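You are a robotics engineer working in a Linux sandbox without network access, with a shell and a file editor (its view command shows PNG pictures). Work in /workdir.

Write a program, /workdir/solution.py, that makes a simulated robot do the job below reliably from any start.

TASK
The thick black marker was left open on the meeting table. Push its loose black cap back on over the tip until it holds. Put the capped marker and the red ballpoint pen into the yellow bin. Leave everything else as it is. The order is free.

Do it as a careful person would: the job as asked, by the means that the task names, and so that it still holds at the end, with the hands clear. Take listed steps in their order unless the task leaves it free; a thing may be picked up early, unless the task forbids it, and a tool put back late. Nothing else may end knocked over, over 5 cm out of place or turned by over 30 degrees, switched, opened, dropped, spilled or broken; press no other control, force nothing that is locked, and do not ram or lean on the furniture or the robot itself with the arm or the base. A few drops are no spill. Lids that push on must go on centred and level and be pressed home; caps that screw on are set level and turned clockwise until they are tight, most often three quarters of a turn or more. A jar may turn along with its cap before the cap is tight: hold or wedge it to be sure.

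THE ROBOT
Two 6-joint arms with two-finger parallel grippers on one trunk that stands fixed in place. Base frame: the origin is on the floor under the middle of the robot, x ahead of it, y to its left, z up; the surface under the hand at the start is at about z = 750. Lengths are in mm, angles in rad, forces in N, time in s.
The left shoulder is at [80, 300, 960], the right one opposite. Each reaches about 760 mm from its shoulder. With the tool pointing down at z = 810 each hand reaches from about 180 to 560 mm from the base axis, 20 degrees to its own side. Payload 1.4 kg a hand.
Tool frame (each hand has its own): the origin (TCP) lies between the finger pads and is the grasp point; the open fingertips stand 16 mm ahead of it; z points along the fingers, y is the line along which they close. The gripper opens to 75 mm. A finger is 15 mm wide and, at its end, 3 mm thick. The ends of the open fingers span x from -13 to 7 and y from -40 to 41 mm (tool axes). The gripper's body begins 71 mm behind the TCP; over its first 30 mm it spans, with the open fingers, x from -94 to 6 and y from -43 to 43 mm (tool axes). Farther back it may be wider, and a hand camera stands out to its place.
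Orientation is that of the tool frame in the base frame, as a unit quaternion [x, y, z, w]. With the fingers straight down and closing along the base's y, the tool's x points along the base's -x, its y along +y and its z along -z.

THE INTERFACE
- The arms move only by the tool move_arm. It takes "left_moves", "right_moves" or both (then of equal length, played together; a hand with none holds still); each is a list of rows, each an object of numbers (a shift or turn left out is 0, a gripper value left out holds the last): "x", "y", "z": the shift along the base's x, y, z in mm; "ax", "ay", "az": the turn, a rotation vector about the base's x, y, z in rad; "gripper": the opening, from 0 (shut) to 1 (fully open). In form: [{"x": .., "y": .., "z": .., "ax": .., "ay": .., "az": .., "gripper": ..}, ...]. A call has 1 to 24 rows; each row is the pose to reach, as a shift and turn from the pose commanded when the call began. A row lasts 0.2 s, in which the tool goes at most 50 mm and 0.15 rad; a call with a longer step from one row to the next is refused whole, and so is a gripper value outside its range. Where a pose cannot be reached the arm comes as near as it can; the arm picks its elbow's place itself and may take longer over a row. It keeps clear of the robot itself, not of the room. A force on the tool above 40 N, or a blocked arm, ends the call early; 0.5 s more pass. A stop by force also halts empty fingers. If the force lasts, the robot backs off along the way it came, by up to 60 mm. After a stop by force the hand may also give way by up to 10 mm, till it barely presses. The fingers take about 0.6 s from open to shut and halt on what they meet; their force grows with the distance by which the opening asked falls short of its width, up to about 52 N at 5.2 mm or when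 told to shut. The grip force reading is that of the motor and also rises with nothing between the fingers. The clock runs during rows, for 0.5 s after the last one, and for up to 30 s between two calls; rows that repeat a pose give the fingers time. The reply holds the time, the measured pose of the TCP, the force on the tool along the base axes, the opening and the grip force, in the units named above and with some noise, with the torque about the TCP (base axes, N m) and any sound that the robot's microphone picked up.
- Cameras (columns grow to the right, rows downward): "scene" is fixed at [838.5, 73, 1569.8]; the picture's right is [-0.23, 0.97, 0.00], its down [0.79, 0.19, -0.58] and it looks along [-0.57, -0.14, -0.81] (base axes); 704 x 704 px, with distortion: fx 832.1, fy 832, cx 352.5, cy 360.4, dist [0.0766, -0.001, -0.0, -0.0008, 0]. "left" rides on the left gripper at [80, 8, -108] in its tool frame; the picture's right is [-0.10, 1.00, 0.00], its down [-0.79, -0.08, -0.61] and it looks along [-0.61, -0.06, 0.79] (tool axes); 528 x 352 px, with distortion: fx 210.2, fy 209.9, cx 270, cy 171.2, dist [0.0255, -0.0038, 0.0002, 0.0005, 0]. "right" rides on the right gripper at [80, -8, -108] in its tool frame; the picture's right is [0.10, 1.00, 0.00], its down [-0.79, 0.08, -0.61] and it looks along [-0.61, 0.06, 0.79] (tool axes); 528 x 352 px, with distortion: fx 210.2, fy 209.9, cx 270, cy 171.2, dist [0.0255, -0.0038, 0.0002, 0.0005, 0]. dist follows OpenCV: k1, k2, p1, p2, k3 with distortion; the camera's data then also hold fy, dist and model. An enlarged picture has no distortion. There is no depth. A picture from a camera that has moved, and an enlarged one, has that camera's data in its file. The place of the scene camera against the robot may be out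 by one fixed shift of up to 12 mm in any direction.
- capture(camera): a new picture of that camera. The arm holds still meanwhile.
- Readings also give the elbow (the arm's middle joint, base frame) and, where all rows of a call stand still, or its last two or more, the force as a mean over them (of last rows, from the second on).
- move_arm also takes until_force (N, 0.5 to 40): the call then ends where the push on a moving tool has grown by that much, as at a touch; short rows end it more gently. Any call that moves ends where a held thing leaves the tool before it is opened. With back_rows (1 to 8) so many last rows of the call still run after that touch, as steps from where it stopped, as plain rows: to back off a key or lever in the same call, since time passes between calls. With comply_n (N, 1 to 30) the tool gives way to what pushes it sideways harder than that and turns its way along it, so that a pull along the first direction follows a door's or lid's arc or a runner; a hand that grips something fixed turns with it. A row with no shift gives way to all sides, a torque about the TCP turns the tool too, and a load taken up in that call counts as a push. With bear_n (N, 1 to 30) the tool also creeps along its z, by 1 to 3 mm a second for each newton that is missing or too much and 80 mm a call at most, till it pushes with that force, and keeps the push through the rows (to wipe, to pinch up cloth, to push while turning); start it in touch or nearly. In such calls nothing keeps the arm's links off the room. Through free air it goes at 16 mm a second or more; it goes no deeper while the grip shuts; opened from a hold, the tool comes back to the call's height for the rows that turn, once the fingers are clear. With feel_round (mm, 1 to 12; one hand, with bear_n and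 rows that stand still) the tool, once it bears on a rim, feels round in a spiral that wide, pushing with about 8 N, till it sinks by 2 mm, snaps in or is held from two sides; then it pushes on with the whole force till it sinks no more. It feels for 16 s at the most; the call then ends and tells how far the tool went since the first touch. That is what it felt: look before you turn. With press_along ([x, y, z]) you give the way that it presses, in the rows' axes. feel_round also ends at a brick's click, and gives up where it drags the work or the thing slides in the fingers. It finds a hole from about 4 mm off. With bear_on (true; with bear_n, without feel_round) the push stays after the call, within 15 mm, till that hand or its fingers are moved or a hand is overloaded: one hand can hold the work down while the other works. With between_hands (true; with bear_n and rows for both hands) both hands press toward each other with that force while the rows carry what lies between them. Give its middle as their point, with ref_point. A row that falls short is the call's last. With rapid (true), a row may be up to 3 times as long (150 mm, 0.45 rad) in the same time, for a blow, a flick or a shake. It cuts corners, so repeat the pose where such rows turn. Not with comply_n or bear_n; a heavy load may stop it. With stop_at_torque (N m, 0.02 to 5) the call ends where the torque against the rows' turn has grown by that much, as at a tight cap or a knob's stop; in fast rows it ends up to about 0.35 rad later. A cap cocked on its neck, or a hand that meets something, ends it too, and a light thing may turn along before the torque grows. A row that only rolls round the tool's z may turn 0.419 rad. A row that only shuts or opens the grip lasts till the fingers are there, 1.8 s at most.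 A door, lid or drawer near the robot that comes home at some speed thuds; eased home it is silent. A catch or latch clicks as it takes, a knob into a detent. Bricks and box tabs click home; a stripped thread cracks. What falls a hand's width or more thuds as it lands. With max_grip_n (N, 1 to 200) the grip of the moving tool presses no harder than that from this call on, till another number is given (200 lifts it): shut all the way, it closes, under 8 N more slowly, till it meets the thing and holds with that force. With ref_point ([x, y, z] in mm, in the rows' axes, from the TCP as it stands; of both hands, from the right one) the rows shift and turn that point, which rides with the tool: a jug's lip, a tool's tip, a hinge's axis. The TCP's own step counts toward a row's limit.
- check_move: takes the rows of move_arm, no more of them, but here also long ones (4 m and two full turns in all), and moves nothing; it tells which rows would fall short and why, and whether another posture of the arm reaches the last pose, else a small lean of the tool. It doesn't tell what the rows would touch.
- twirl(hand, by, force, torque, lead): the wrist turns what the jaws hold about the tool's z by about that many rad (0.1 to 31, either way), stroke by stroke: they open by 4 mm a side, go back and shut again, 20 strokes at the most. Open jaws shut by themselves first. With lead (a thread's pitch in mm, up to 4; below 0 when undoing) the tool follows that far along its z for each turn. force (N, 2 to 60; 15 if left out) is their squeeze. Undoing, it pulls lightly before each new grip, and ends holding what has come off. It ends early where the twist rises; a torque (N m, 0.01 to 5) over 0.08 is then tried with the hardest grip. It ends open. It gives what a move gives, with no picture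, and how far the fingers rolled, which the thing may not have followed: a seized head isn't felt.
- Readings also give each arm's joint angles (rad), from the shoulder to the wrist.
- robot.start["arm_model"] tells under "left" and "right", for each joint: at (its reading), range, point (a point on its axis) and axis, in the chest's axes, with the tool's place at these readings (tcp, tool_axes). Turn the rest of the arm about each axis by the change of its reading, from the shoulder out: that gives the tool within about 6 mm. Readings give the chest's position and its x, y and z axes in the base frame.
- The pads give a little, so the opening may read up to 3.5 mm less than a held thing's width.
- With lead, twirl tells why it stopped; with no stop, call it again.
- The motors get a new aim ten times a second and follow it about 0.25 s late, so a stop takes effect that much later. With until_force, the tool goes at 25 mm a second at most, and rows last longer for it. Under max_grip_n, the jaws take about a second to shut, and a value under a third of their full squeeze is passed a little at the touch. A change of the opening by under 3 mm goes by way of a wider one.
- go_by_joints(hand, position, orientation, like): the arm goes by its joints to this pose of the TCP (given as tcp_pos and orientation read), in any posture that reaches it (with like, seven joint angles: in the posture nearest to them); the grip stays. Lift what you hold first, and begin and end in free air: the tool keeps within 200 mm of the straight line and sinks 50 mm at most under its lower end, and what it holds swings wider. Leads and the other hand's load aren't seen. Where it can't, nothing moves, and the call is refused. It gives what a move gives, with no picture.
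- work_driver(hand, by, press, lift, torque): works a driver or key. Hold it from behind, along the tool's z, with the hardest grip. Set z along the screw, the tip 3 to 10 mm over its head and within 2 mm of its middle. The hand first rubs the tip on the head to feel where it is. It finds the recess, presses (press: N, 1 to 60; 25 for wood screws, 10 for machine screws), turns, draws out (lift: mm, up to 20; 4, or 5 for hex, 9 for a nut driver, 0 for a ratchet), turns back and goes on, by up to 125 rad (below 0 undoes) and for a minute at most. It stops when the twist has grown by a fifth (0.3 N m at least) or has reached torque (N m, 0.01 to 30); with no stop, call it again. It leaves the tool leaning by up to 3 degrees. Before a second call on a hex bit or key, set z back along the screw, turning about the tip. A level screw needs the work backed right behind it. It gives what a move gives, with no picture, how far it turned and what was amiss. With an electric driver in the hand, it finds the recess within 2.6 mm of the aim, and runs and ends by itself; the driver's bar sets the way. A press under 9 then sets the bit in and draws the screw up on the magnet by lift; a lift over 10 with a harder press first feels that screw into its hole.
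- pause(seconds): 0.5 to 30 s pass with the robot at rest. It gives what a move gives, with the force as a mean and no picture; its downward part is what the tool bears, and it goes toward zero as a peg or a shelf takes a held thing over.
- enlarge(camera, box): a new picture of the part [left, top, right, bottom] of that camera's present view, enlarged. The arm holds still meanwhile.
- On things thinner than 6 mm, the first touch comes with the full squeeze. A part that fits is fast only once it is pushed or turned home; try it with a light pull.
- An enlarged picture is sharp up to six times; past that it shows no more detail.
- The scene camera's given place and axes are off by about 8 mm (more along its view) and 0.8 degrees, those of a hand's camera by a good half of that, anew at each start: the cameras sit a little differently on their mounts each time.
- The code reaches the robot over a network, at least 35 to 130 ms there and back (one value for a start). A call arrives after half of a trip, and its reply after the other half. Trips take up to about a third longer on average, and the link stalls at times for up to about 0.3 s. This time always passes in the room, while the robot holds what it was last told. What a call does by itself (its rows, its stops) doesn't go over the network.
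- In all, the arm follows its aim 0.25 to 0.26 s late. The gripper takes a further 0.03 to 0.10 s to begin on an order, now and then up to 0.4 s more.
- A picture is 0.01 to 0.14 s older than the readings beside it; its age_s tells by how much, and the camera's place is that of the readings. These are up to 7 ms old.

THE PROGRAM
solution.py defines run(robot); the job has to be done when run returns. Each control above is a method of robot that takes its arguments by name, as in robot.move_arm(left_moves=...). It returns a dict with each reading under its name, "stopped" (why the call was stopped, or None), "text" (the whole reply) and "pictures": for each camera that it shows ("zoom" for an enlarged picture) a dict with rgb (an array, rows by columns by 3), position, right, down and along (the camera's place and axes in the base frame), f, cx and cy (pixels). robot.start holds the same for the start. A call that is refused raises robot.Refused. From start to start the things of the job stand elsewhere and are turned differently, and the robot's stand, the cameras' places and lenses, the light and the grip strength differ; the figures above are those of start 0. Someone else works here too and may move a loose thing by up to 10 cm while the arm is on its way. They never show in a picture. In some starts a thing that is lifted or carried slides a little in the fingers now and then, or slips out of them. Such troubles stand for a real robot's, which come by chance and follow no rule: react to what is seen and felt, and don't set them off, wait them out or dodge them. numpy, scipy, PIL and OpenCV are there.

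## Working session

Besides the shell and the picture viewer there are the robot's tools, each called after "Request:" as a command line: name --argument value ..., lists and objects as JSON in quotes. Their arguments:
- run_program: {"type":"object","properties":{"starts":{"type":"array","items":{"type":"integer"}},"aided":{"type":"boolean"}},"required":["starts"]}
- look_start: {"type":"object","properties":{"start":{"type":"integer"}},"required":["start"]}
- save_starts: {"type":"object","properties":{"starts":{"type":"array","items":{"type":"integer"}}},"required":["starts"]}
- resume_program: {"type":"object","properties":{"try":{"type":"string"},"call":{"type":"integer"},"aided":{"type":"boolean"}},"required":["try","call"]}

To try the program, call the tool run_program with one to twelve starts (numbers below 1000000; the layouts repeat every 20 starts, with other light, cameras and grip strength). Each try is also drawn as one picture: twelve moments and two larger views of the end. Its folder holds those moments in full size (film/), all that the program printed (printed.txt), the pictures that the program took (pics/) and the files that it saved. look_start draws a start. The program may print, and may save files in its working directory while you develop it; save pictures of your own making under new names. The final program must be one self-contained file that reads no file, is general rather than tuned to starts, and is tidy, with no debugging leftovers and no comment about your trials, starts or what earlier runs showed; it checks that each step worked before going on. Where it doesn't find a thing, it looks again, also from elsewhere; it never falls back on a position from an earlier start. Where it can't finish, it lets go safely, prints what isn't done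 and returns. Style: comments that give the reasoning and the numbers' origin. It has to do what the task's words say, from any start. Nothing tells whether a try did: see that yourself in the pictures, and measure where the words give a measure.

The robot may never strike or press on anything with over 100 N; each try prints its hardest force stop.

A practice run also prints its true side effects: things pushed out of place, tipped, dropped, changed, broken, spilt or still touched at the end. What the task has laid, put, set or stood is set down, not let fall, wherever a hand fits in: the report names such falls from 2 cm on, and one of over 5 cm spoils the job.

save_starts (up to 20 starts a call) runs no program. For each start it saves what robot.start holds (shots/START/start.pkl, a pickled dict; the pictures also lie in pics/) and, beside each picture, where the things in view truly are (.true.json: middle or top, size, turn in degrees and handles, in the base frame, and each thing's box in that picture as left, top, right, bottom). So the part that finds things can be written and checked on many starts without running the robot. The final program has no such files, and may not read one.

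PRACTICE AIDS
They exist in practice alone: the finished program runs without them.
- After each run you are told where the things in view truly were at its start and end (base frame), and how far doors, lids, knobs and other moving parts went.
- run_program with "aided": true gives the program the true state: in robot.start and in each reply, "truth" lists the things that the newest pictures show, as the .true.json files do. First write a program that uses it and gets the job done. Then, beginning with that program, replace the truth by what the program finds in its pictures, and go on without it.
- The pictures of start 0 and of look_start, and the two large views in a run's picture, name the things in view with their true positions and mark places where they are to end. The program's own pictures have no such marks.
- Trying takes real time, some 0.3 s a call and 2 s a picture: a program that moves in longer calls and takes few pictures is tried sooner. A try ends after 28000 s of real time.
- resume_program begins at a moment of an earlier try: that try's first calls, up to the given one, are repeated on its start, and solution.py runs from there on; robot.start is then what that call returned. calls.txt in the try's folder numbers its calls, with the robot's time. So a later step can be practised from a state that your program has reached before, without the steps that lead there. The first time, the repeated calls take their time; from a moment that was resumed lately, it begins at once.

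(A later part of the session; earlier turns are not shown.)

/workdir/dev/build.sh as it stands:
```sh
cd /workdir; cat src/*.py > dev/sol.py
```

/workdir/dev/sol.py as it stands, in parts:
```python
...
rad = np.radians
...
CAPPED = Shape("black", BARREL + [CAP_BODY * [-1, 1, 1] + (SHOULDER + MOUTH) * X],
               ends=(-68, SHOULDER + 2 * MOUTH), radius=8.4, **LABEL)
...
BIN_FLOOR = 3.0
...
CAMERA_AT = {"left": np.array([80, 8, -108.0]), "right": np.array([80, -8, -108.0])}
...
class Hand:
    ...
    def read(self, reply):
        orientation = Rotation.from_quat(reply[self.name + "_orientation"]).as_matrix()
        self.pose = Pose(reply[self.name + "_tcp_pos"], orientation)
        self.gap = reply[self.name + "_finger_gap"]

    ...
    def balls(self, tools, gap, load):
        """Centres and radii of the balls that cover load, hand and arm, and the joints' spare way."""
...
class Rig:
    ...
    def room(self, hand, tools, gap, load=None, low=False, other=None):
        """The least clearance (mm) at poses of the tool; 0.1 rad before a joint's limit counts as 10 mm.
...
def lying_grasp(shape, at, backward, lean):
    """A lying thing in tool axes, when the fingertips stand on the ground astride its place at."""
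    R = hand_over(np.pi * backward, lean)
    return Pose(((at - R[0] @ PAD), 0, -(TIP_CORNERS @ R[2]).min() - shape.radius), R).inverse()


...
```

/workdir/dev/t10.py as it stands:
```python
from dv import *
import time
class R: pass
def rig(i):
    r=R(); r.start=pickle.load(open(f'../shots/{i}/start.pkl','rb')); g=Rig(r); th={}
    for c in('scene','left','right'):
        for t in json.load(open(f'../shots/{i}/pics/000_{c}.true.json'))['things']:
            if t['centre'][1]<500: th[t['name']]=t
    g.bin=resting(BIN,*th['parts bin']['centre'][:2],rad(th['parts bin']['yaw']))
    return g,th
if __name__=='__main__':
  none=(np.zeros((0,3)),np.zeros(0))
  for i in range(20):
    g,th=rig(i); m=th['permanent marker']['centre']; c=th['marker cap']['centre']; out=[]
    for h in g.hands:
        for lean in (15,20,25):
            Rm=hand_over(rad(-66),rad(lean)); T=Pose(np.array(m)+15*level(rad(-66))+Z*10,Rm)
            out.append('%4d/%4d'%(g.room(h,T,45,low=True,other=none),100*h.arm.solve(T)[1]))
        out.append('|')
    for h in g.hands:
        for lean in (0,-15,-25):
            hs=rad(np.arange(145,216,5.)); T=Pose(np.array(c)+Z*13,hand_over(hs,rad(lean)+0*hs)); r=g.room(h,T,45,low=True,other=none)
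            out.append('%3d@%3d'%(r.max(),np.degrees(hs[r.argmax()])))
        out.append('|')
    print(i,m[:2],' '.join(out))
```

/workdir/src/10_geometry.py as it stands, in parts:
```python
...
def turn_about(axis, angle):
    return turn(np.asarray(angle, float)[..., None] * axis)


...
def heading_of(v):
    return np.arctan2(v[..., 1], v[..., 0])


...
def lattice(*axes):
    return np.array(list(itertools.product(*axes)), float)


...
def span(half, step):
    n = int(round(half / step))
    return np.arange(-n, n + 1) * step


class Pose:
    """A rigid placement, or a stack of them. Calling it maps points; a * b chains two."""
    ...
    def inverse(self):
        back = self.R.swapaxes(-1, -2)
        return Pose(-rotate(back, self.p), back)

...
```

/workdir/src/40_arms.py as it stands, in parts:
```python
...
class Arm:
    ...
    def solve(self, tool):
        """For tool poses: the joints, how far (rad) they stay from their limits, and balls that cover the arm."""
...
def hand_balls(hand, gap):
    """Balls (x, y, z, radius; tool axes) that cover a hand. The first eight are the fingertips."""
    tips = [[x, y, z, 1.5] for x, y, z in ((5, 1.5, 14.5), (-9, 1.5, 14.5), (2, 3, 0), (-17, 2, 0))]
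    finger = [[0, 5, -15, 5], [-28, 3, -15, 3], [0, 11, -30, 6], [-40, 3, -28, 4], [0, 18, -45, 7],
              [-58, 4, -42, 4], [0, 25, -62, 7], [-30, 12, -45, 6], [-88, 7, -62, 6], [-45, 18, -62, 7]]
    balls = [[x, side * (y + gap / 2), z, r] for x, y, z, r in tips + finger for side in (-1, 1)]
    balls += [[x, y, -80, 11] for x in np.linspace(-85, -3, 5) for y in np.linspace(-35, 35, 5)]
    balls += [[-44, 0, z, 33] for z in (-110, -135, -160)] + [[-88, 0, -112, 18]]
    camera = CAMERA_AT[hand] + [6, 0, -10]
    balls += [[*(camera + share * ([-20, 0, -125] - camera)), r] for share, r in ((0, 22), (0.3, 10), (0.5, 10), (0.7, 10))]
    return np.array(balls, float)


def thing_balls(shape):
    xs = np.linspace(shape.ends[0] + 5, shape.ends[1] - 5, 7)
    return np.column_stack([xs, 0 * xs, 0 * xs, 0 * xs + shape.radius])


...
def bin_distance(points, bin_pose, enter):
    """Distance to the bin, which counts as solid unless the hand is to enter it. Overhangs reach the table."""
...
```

View /workdir/pics/a.png

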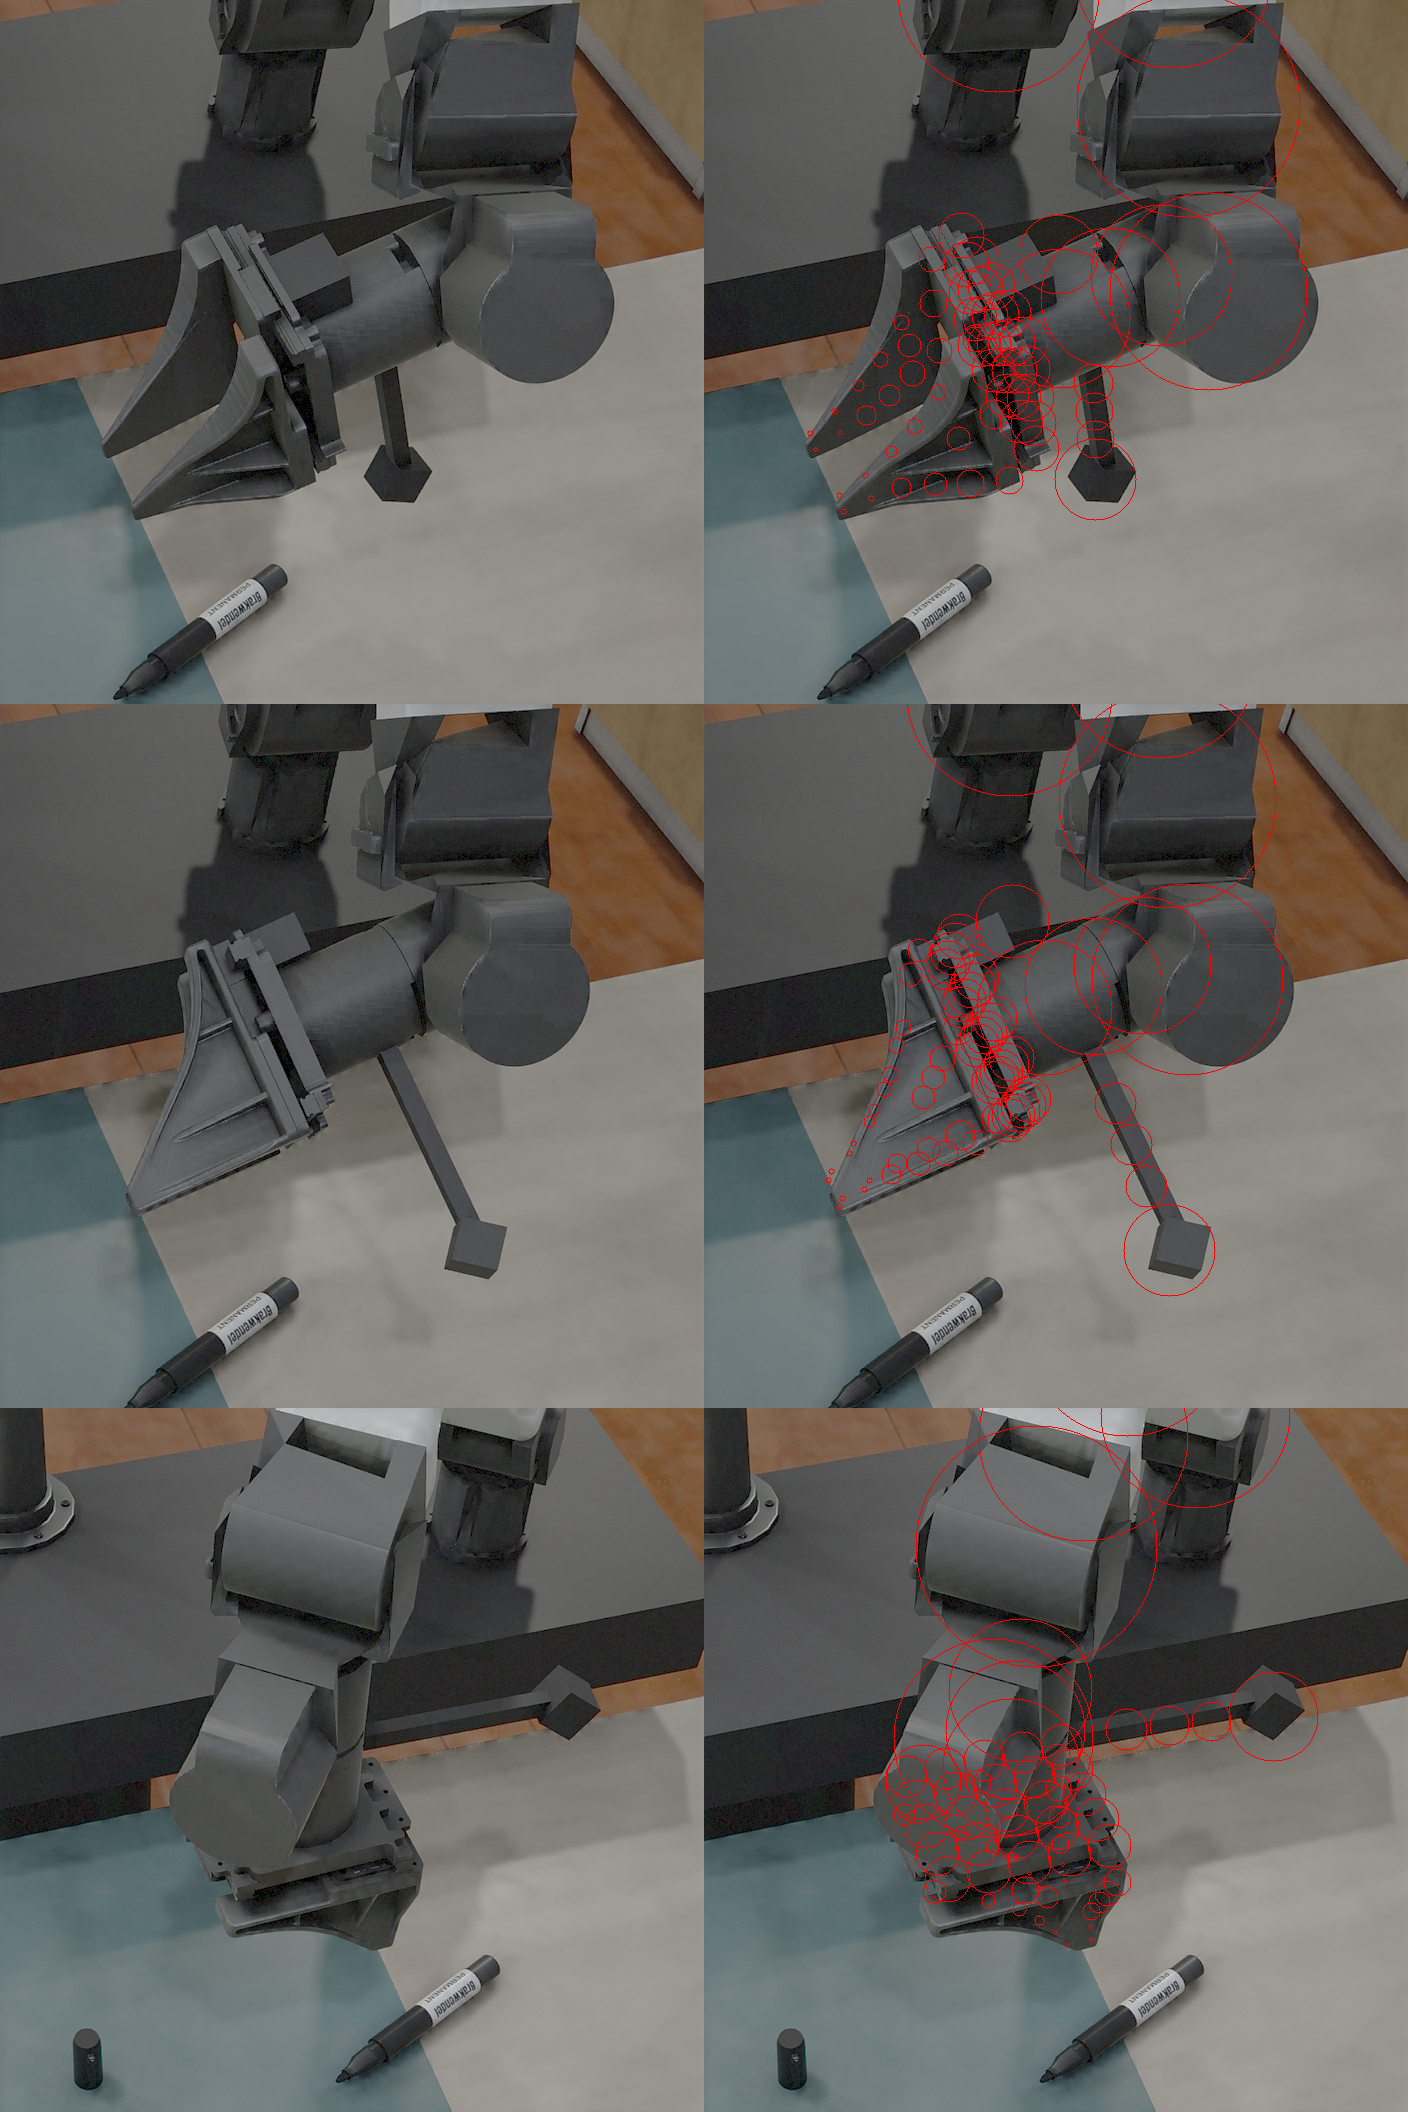

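```bash
cd /workdir; python3 - <<'E'
p='src/40_arms.py'; s=open(p).read()
a=s.index("    balls += [[x, y, -80, 11]"); b=s.index("    return np.array(balls, float)")
s=s[:a]+'''    balls += [[x, y, -81, 10] for x in np.linspace(-84, -4, 5) for y in np.linspace(-33, 33, 4)
              if abs(x + 44) > 30 or abs(y) > 30]
    balls += [[x, y, z, 3] for x in (-91, 3) for y in (-40, 40) for z in (-74, -88)]
    balls += [[-44, 0, z, 31] for z in (-105, -125, -145, -165)] + [[-88, 0, -112, 18]]
    camera = CAMERA_AT[hand] + [7, 0, -9]  # a cube of 22 mm on a boom
    balls += [[*camera, 18]] + [[*(camera + share * ([-20, 0, -125] - camera)), 7] for share in np.arange(2, 9) / 9]
'''+s[b:]
open(p,'w').write(s)
E
bash dev/build.sh; cd dev; cat > t14.py <<'E'
from t10 import *
def opt(g,h,sh,at,gl,incl=(0,),up=0,tips=np.arange(-45,46,7.5)):
    grasp=lying_grasp(sh,at,0,rad(gl))
    hd,tip,inc=lattice(np.arange(36)*np.pi/18,rad(tips),rad(incl)).T
    R=turn_about(Z,hd)@turn_about(Y,inc)@turn_about(X,tip)
    base=Pose(np.zeros(3),R); tb=thing_balls(sh); hb=hand_balls(h.name,2*sh.radius+10)
    tools=base*grasp.inverse()
    low=np.minimum((base(tb[:,:3])[...,2]-tb[:,3]).min(1),(tools(hb[:,:3])[...,2]-hb[:,3]).min(1))
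    xy=lattice(np.arange(-70,71,10.),span(60,7.5),[0])
    P=xy[:,None]+(BIN_FLOOR-low+up)[:,None]*Z
    poses=g.bin*Pose(P,R[None]); poses=Pose(poses.p.reshape(-1,3),poses.R.reshape(-1,3,3)); idx=np.arange(len(poses.p))%len(R)
    d=bin_distance(poses(tb[[0,-1],:3]),g.bin,True).min(1)-sh.radius; ok=d>0; poses,idx=poses[ok],idx[ok]
    tools=poses*grasp.inverse(); sp=h.arm.solve(tools)[1]; ok=sp>0.08; tools,idx,poses=tools[ok],idx[ok],poses[ok]
    if not ok.any(): return -99,''
    c,r,_=h.balls(tools,2*sh.radius+10,(sh,grasp)); room=(bin_distance(c,g.bin,True)-r).min(1); k=room.argmax()
    return int(room[k]),'t%d i%d f%d'%(np.degrees(tip[idx[k]]),np.degrees(inc[idx[k]]),poses.p[k,2]-753-sh.radius)
if __name__=='__main__':
  for i in range(20):
    g,th=rig(i); print(i,g.bin.p[:2],int(np.degrees(heading_of(g.bin.axis))),[int(np.linalg.norm(g.bin.p[:2]-(80,s*300))) for s in(1,-1)])
    h=g.hands[1]
    for at in (-40,0,40):
        print('    at',at,[opt(g,h,CAPPED,at,gl) for gl in (-40,-25,-10,5,22)])
E
timeout 550 python3 t14.py
```

```text
0 [564.   4.] -98 [567, 571]
    at -40 [(10, 't0 i0 f0'), (10, 't-22 i0 f5'), (11, 't-14 i0 f3'), (10, 't-14 i0 f3'), (2, 't7 i0 f1')]
    at 0 [(11, 't14 i0 f3'), (18, 't14 i0 f3'), (9, 't29 i0 f6'), (13, 't-22 i0 f5'), (6, 't-7 i0 f1')]
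    at 40 [(19, 't7 i0 f2'), (19, 't14 i0 f3'), (17, 't22 i0 f5'), (10, 't-14 i0 f3'), (14, 't-22 i0 f5')]
1 [601. -35.] 9 [619, 584]
    at -40 [(0, 't0 i0 f0'), (-2, 't7 i0 f2'), (-2, 't22 i0 f5'), (-3, 't29 i0 f6'), (-3, 't-7 i0 f1')]
    at 0 [(-5, 't-14 i0 f3'), (-1, 't29 i0 f6'), (2, 't22 i0 f5'), (2, 't29 i0 f6'), (-3, 't29 i0 f6')]
    at 40 [(-2, 't7 i0 f2'), (2, 't7 i0 f2'), (8, 't-22 i0 f5'), (4, 't14 i0 f3'), (3, 't29 i0 f6')]
2 [ 567. -110.] 88 [636, 522]
    at -40 [(8, 't-7 i0 f2'), (11, 't22 i0 f5'), (16, 't22 i0 f5'), (9, 't14 i0 f3'), (-4, 't29 i0 f6')]
    at 0 [(5, 't-14 i0 f3'), (13, 't-7 i0 f2'), (12, 't-14 i0 f3'), (17, 't14 i0 f3'), (7, 't14 i0 f3')]
    at 40 [(7, 't-14 i0 f3'), (15, 't-22 i0 f5'), (19, 't-14 i0 f3'), (17, 't14 i0 f3'), (13, 't14 i0 f3')]
3 [ 617. -105.] 4 [672, 571]
    at -40 [(5, 't-7 i0 f2'), (-2, 't7 i0 f2'), (-2, 't29 i0 f6'), (-3, 't29 i0 f6'), (-3, 't-7 i0 f1')]
    at 0 [(-5, 't-14 i0 f3'), (0, 't-7 i0 f2'), (2, 't29 i0 f6'), (2, 't29 i0 f6'), (-3, 't37 i0 f7')]
    at 40 [(-2, 't7 i0 f2'), (2, 't7 i0 f2'), (12, 't-14 i0 f3'), (6, 't14 i0 f3'), (3, 't29 i0 f6')]
4 [591. -94.] -93 [645, 550]
    at -40 [(10, 't0 i0 f0'), (11, 't-14 i0 f3'), (14, 't-14 i0 f3'), (10, 't0 i0 f0'), (2, 't-7 i0 f1')]
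    at 0 [(11, 't14 i0 f3'), (18, 't14 i0 f3'), (13, 't22 i0 f5'), (15, 't-7 i0 f1'), (6, 't-7 i0 f1')]
    at 40 [(19, 't7 i0 f2'), (19, 't14 i0 f3'), (19, 't14 i0 f3'), (14, 't22 i0 f5'), (16, 't-14 i0 f3')]
5 [ 631. -134.] 83 [701, 575]
    at -40 [(7, 't22 i0 f5'), (11, 't22 i0 f5'), (6, 't29 i0 f6'), (-3, 't-37 i0 f7'), (-4, 't37 i0 f7')]
    at 0 [(-4, 't0 i0 f0'), (7, 't-29 i0 f6'), (12, 't-22 i0 f5'), (5, 't29 i0 f6'), (-5, 't14 i0 f3')]
    at 40 [(-2, 't7 i0 f2'), (2, 't7 i0 f2'), (12, 't22 i0 f5'), (14, 't-22 i0 f5'), (3, 't-22 i0 f5')]
6 [581. -41.] 103 [606, 563]
    at -40 [(7, 't22 i0 f5'), (11, 't22 i0 f5'), (13, 't22 i0 f5'), (5, 't29 i0 f6'), (-4, 't22 i0 f5')]
    at 0 [(5, 't-22 i0 f5'), (12, 't-22 i0 f5'), (13, 't-22 i0 f5'), (13, 't22 i0 f5'), (3, 't29 i0 f6')]
    at 40 [(0, 't-29 i0 f6'), (8, 't-29 i0 f6'), (17, 't-22 i0 f5'), (16, 't-14 i0 f3'), (5, 't14 i0 f3')]
7 [542. -11.] 0 [556, 544]
    at -40 [(6, 't-14 i0 f3'), (8, 't-29 i0 f6'), (-2, 't0 i0 f0'), (-3, 't29 i0 f6'), (-3, 't-7 i0 f1')]
    at 0 [(-5, 't-14 i0 f3'), (1, 't-7 i0 f2'), (5, 't29 i0 f6'), (3, 't14 i0 f3'), (-3, 't29 i0 f6')]
    at 40 [(-2, 't7 i0 f2'), (2, 't22 i0 f5'), (13, 't7 i0 f1'), (12, 't-22 i0 f5'), (6, 't22 i0 f5')]
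8 [ 620. -154.] 108 [705, 559]
    at -40 [(8, 't-7 i0 f2'), (11, 't22 i0 f5'), (16, 't22 i0 f5'), (9, 't22 i0 f5'), (1, 't14 i0 f3')]
    at 0 [(8, 't-22 i0 f5'), (12, 't-22 i0 f5'), (13, 't-22 i0 f5'), (14, 't14 i0 f3'), (10, 't14 i0 f3')]
    at 40 [(15, 't-14 i0 f3'), (19, 't-14 i0 f3'), (17, 't-22 i0 f5'), (16, 't-22 i0 f5'), (15, 't14 i0 f3')]
9 [489. -22.] -87 [520, 494]
    at -40 [(10, 't0 i0 f0'), (11, 't-14 i0 f3'), (15, 't0 i0 f0'), (10, 't0 i0 f0'), (2, 't7 i0 f1')]
    at 0 [(11, 't14 i0 f3'), (18, 't14 i0 f3'), (13, 't22 i0 f5'), (16, 't14 i0 f3'), (6, 't-7 i0 f1')]
    at 40 [(19, 't-7 i0 f2'), (19, 't-14 i0 f3'), (19, 't14 i0 f3'), (17, 't0 i0 f0'), (15, 't-22 i0 f5')]
10 [557.  -6.] -4 [566, 560]
    at -40 [(6, 't-14 i0 f3'), (3, 't-37 i0 f7'), (-2, 't29 i0 f6'), (-3, 't29 i0 f6'), (-3, 't7 i0 f1')]
    at 0 [(-5, 't-14 i0 f3'), (1, 't-7 i0 f2'), (5, 't29 i0 f6'), (3, 't14 i0 f3'), (-3, 't29 i0 f6')]
    at 40 [(-2, 't7 i0 f2'), (2, 't14 i0 f3'), (12, 't-7 i0 f1'), (9, 't22 i0 f5'), (8, 't7 i0 f1')]
11 [532. -18.] -9 [552, 532]
    at -40 [(6, 't-14 i0 f3'), (11, 't-14 i0 f3'), (9, 't-29 i0 f6'), (-3, 't29 i0 f6'), (-3, 't7 i0 f1')]
    at 0 [(-5, 't-14 i0 f3'), (1, 't-7 i0 f2'), (5, 't29 i0 f6'), (3, 't0 i0 f0'), (-3, 't29 i0 f6')]
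    at 40 [(-2, 't7 i0 f2'), (2, 't22 i0 f5'), (13, 't7 i0 f1'), (13, 't-14 i0 f3'), (8, 't7 i0 f1')]
12 [ 579. -124.] 74 [654, 529]
    at -40 [(7, 't22 i0 f5'), (11, 't22 i0 f5'), (13, 't22 i0 f5'), (3, 't22 i0 f5'), (-3, 't-14 i0 f3')]
    at 0 [(0, 't-22 i0 f5'), (12, 't-14 i0 f3'), (7, 't-22 i0 f5'), (13, 't22 i0 f5'), (0, 't22 i0 f5')]
    at 40 [(-2, 't7 i0 f2'), (4, 't-14 i0 f3'), (13, 't14 i0 f3'), (17, 't14 i0 f3'), (8, 't-7 i0 f1')]
13 [ 588. -139.] -93 [671, 532]
    at -40 [(10, 't0 i0 f0'), (11, 't-14 i0 f3'), (15, 't-7 i0 f1'), (10, 't0 i0 f0'), (2, 't-7 i0 f1')]
    at 0 [(11, 't14 i0 f3'), (18, 't14 i0 f3'), (13, 't22 i0 f5'), (15, 't-7 i0 f1'), (10, 't-14 i0 f3')]
    at 40 [(19, 't7 i0 f2'), (19, 't14 i0 f3'), (19, 't14 i0 f3'), (17, 't14 i0 f3'), (16, 't-14 i0 f3')]
14 [564. -99.] 6 [627, 524]
    at -40 [(6, 't-14 i0 f3'), (8, 't-29 i0 f6'), (-2, 't14 i0 f3'), (-3, 't29 i0 f6'), (-3, 't7 i0 f1')]
    at 0 [(-4, 't0 i0 f0'), (1, 't-7 i0 f2'), (2, 't22 i0 f5'), (2, 't29 i0 f6'), (-3, 't37 i0 f7')]
    at 40 [(-2, 't7 i0 f2'), (2, 't22 i0 f5'), (13, 't14 i0 f3'), (12, 't-22 i0 f5'), (3, 't29 i0 f6')]
15 [546. -59.] 23 [588, 524]
    at -40 [(6, 't14 i0 f3'), (7, 't0 i0 f0'), (-2, 't-29 i0 f6'), (-3, 't29 i0 f6'), (-3, 't-7 i0 f1')]
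    at 0 [(-4, 't0 i0 f0'), (1, 't-7 i0 f2'), (2, 't-7 i0 f1'), (-1, 't45 i0 f8'), (-3, 't45 i0 f8')]
    at 40 [(-2, 't7 i0 f2'), (2, 't14 i0 f3'), (13, 't7 i0 f1'), (9, 't-22 i0 f5'), (0, 't37 i0 f7')]
16 [576. -56.] -85 [610, 552]
    at -40 [(10, 't0 i0 f0'), (11, 't-14 i0 f3'), (14, 't-14 i0 f3'), (10, 't-7 i0 f1'), (2, 't-7 i0 f1')]
    at 0 [(11, 't14 i0 f3'), (18, 't14 i0 f3'), (13, 't22 i0 f5'), (15, 't-7 i0 f1'), (10, 't-14 i0 f3')]
    at 40 [(19, 't7 i0 f2'), (19, 't14 i0 f3'), (19, 't14 i0 f3'), (14, 't22 i0 f5'), (16, 't-14 i0 f3')]
17 [509.  26.] -174 [509, 538]
    at -40 [(10, 't0 i0 f0'), (9, 't-7 i0 f2'), (1, 't14 i0 f3'), (8, 't14 i0 f3'), (-3, 't-7 i0 f1')]
    at 0 [(11, 't14 i0 f3'), (13, 't-7 i0 f2'), (13, 't-22 i0 f5'), (8, 't37 i0 f7'), (1, 't29 i0 f6')]
    at 40 [(19, 't7 i0 f2'), (19, 't14 i0 f3'), (19, 't-14 i0 f3'), (12, 't-22 i0 f5'), (6, 't22 i0 f5')]
18 [558. -50.] 8 [592, 539]
    at -40 [(6, 't-14 i0 f3'), (2, 't-14 i0 f3'), (-2, 't14 i0 f3'), (-3, 't37 i0 f7'), (-3, 't7 i0 f1')]
    at 0 [(-4, 't0 i0 f0'), (1, 't-7 i0 f2'), (5, 't29 i0 f6'), (2, 't29 i0 f6'), (-3, 't29 i0 f6')]
    at 40 [(-2, 't7 i0 f2'), (2, 't-7 i0 f2'), (13, 't7 i0 f1'), (9, 't-22 i0 f5'), (3, 't29 i0 f6')]
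19 [492.  53.] -86 [480, 542]
    at -40 [(10, 't0 i0 f0'), (11, 't-14 i0 f3'), (15, 't-7 i0 f1'), (10, 't-14 i0 f3'), (2, 't7 i0 f1')]
    at 0 [(11, 't14 i0 f3'), (18, 't14 i0 f3'), (13, 't22 i0 f5'), (15, 't-7 i0 f1'), (6, 't0 i0 f0')]
    at 40 [(19, 't-7 i0 f2'), (19, 't14 i0 f3'), (19, 't14 i0 f3'), (14, 't-7 i0 f1'), (15, 't-7 i0 f1')]
```

```bash
cd /workdir/dev; cat > t15.py <<'E'
from t10 import *
rng=np.random.default_rng(0)
def ev(g,h,sh,grasp,v,maxdrop):
    x,y,hd,tip,inc=v.T
    R=turn_about(Z,hd)@turn_about(Y,inc)@turn_about(X,tip)
    z=sh.radius+maxdrop+BIN_FLOOR+0*x
    lift=np.maximum(-R[:,2,0]*sh.ends[0],-R[:,2,0]*sh.ends[1])
    z=np.maximum(lift,np.abs(tip)*11)
    poses=g.bin*Pose(np.column_stack([x,y,z+sh.radius+BIN_FLOOR]),R); tools=poses*grasp.inverse()
    c,r,sp=h.balls(tools,2*sh.radius+10,(sh,grasp)); room=(bin_distance(c,g.bin,True)-r).min(1)
    room=np.minimum(room,(c[:,15:,2]-r[15:]).min(1)-753+10)
    return np.minimum(room,200*sp)-3*np.maximum(z-maxdrop,0)
def opt(g,h,sh,at,gl,maxdrop):
    grasp=lying_grasp(sh,at,0,rad(gl)); S=np.array([50,40,np.pi,.6,maxdrop/70+.001])
    v=rng.uniform(-1,1,(3000,5))*S; 
    for s in (.25,.15,.08,.04):
        m=ev(g,h,sh,grasp,v,maxdrop); top=v[np.argsort(-m)[:30]]; v=np.vstack([top,np.repeat(top,25,0)+rng.normal(size=(750,5))*s*[50,40,1,.6,.25]])
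    m=ev(g,h,sh,grasp,v,maxdrop); return m.max(),v[m.argmax()]
gs=[rig(i)[0] for i in range(20)]
for md in (8,16):
  for at in (-50,0,25,40,55):
    for gl in (-35,-25,-15,-5,10,22):
        r=np.array([opt(g,g.hands[1],CAPPED,at,gl,md)[0] for g in gs[:12]])
        print(md,at,gl,'min %.0f mean %.0f'%(r.min(),r.mean()),r.round().astype(int))
print('left',[int(opt(g,g.hands[0],CAPPED,14,22,16)[0]) for g in gs])
E
timeout 570 python3 t15.py
```

```text
8 -50 -35 min 7 mean 15 [18  7 16 11 19 14 15 14 16 19 14 14]
8 -50 -25 min -1 mean 14 [18 -1 19  5 18 17 17 16 19 16 14 17]
8 -50 -15 min -1 mean 13 [19 -1 21 -1 20 13 20  2 21 19  1 18]
8 -50 -5 min -1 mean 12 [20 -1 23 -1 23 10 18 -1 22 23 -1 13]
8 -50 10 min -2 mean 7 [15 -1 15 -1 17 -2  9 -1 16 18 -1 -1]
8 -50 22 min -2 mean 3 [10 -1 -1 -1 11 -2  3 -1 10 10 -1 -1]
8 0 -35 min 2 mean 10 [19  2 15  4 19  7 13  3 17 19  3  4]
8 0 -25 min 4 mean 15 [22  4 23  5 22 15 21  7 23 23  7  7]
8 0 -15 min 9 mean 15 [19  9 20  9 20 16 19  9 19 19  9  9]
8 0 -5 min 9 mean 14 [15  9 18 10 17 14 17 10 16 18 10 10]
8 0 10 min 4 mean 13 [18  4 20  4 21  9 14  6 19 22  5 10]
8 0 22 min -1 mean 8 [15  0 15 -1 17  3  7  1 17 17 -1  1]
8 25 -35 min 8 mean 15 [24  9 20  8 24  9 14  9 22 24  9  9]
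8 25 -25 min 11 mean 17 [22 12 23 12 24 11 18 12 23 24 13 12]
8 25 -15 min 11 mean 18 [20 11 23 12 22 17 23 14 23 23 14 14]
8 25 -5 min 10 mean 16 [18 10 20 11 20 18 20 13 20 20 12 14]
8 25 10 min 8 mean 15 [17  9 20  8 19 12 15 10 19 21 10 14]
8 25 22 min 5 mean 13 [18  6 20  7 22  5 13  9 21 22  8  8]
8 40 -35 min 9 mean 15 [24 10 17 10 24  9 11 10 22 24 10 10]
8 40 -25 min 16 mean 20 [23 17 22 18 23 16 16 18 22 23 18 18]
8 40 -15 min 14 mean 20 [21 14 23 16 23 18 20 19 22 23 19 19]
8 40 -5 min 12 mean 19 [19 12 23 13 22 21 22 17 23 23 16 18]
8 40 10 min 8 mean 16 [17  8 20  8 19 17 18 15 20 21 12 16]
8 40 22 min 8 mean 14 [17  8 21  8 22 11 14  9 21 21 10 10]
8 55 -35 min 6 mean 12 [23  6  9  6 24  7 12  6 21 24  6  6]
8 55 -25 min 13 mean 17 [23 13 17 13 23 13 14 13 21 23 13 13]
8 55 -15 min 16 mean 20 [22 16 22 18 24 19 19 19 23 23 20 19]
8 55 -5 min 12 mean 19 [19 12 22 15 22 19 21 19 23 23 19 20]
8 55 10 min 7 mean 17 [16  7 21  7 19 19 20 18 19 20 15 19]
8 55 22 min 7 mean 15 [17  7 20  7 22 16 18  9 20 22 10 12]
16 -50 -35 min 15 mean 17 [20 15 19 15 21 16 18 16 19 20 15 16]
16 -50 -25 min 6 mean 17 [20  6 20 12 20 18 18 17 19 22 17 17]
16 -50 -15 min 0 mean 16 [18  1 21  0 19 19 21 16 21 20 14 20]
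16 -50 -5 min 1 mean 16 [20  1 25  2 24 16 22 11 25 24  7 19]
16 -50 10 min -2 mean 12 [24 -1 23 -1 26 -2 17 -1 24 26 -1  7]
16 -50 22 min -2 mean 8 [19 -1 13 -1 21 -2  9 -1 16 21 -1 -1]
16 0 -35 min 7 mean 16 [24  7 24  8 25 11 18 10 21 25 10 10]
16 0 -25 min 5 mean 17 [21  6 24  5 24 17 22 12 23 25 10 14]
16 0 -15 min 8 mean 16 [21  9 21  9 22 16 20  8 20 20 10 13]
16 0 -5 min 10 mean 16 [19 10 20 10 21 16 18 11 20 20 11 12]
16 0 10 min 8 mean 15 [19  8 21  8 21 11 16 11 19 23  8 14]
16 0 22 min 2 mean 12 [19  3 21  3 25  8 14  4 22 25  3  2]
16 25 -35 min 17 mean 21 [26 18 21 19 26 17 18 19 23 26 18 18]
16 25 -25 min 15 mean 21 [23 15 25 17 26 18 21 19 24 26 17 19]
16 25 -15 min 10 mean 19 [21 10 25 13 24 17 23 16 24 27 14 20]
16 25 -5 min 12 mean 17 [18 12 20 12 21 18 19 14 21 20 13 15]
16 25 10 min 9 mean 16 [18  9 20  9 20 16 20 13 20 21 12 15]
16 25 22 min 8 mean 15 [18  8 23  8 25 10 16  9 21 24 10 14]
16 40 -35 min 19 mean 21 [26 19 19 19 26 20 19 19 23 27 19 19]
16 40 -25 min 18 mean 22 [24 18 22 20 26 20 21 22 24 27 21 21]
16 40 -15 min 14 mean 21 [21 14 25 16 25 19 22 19 24 26 19 20]
16 40 -5 min 14 mean 20 [21 14 24 14 22 21 23 17 24 24 16 19]
16 40 10 min 8 mean 17 [17  8 20 11 20 19 20 17 20 20 17 18]
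16 40 22 min 9 mean 17 [17  9 24  9 25 15 17 13 22 23 11 16]
16 55 -35 min 13 mean 17 [26 14 13 14 26 15 13 13 22 27 13 13]
16 55 -25 min 18 mean 21 [25 18 22 19 25 19 20 20 22 26 20 20]
16 55 -15 min 16 mean 22 [23 16 25 19 25 20 23 20 24 26 20 21]
16 55 -5 min 13 mean 20 [21 13 26 15 24 19 22 19 21 26 18 20]
16 55 10 min 9 mean 18 [19  9 22 10 21 19 20 21 20 21 19 21]
16 55 22 min 7 mean 17 [16  7 24  7 23 18 20 13 21 23 10 19]
left [11, 6, 9, -5, -4, -4, 14, 7, 0, 18, 6, 7, -1, -4, 1, 5, 6, 12, 6, 25]
```

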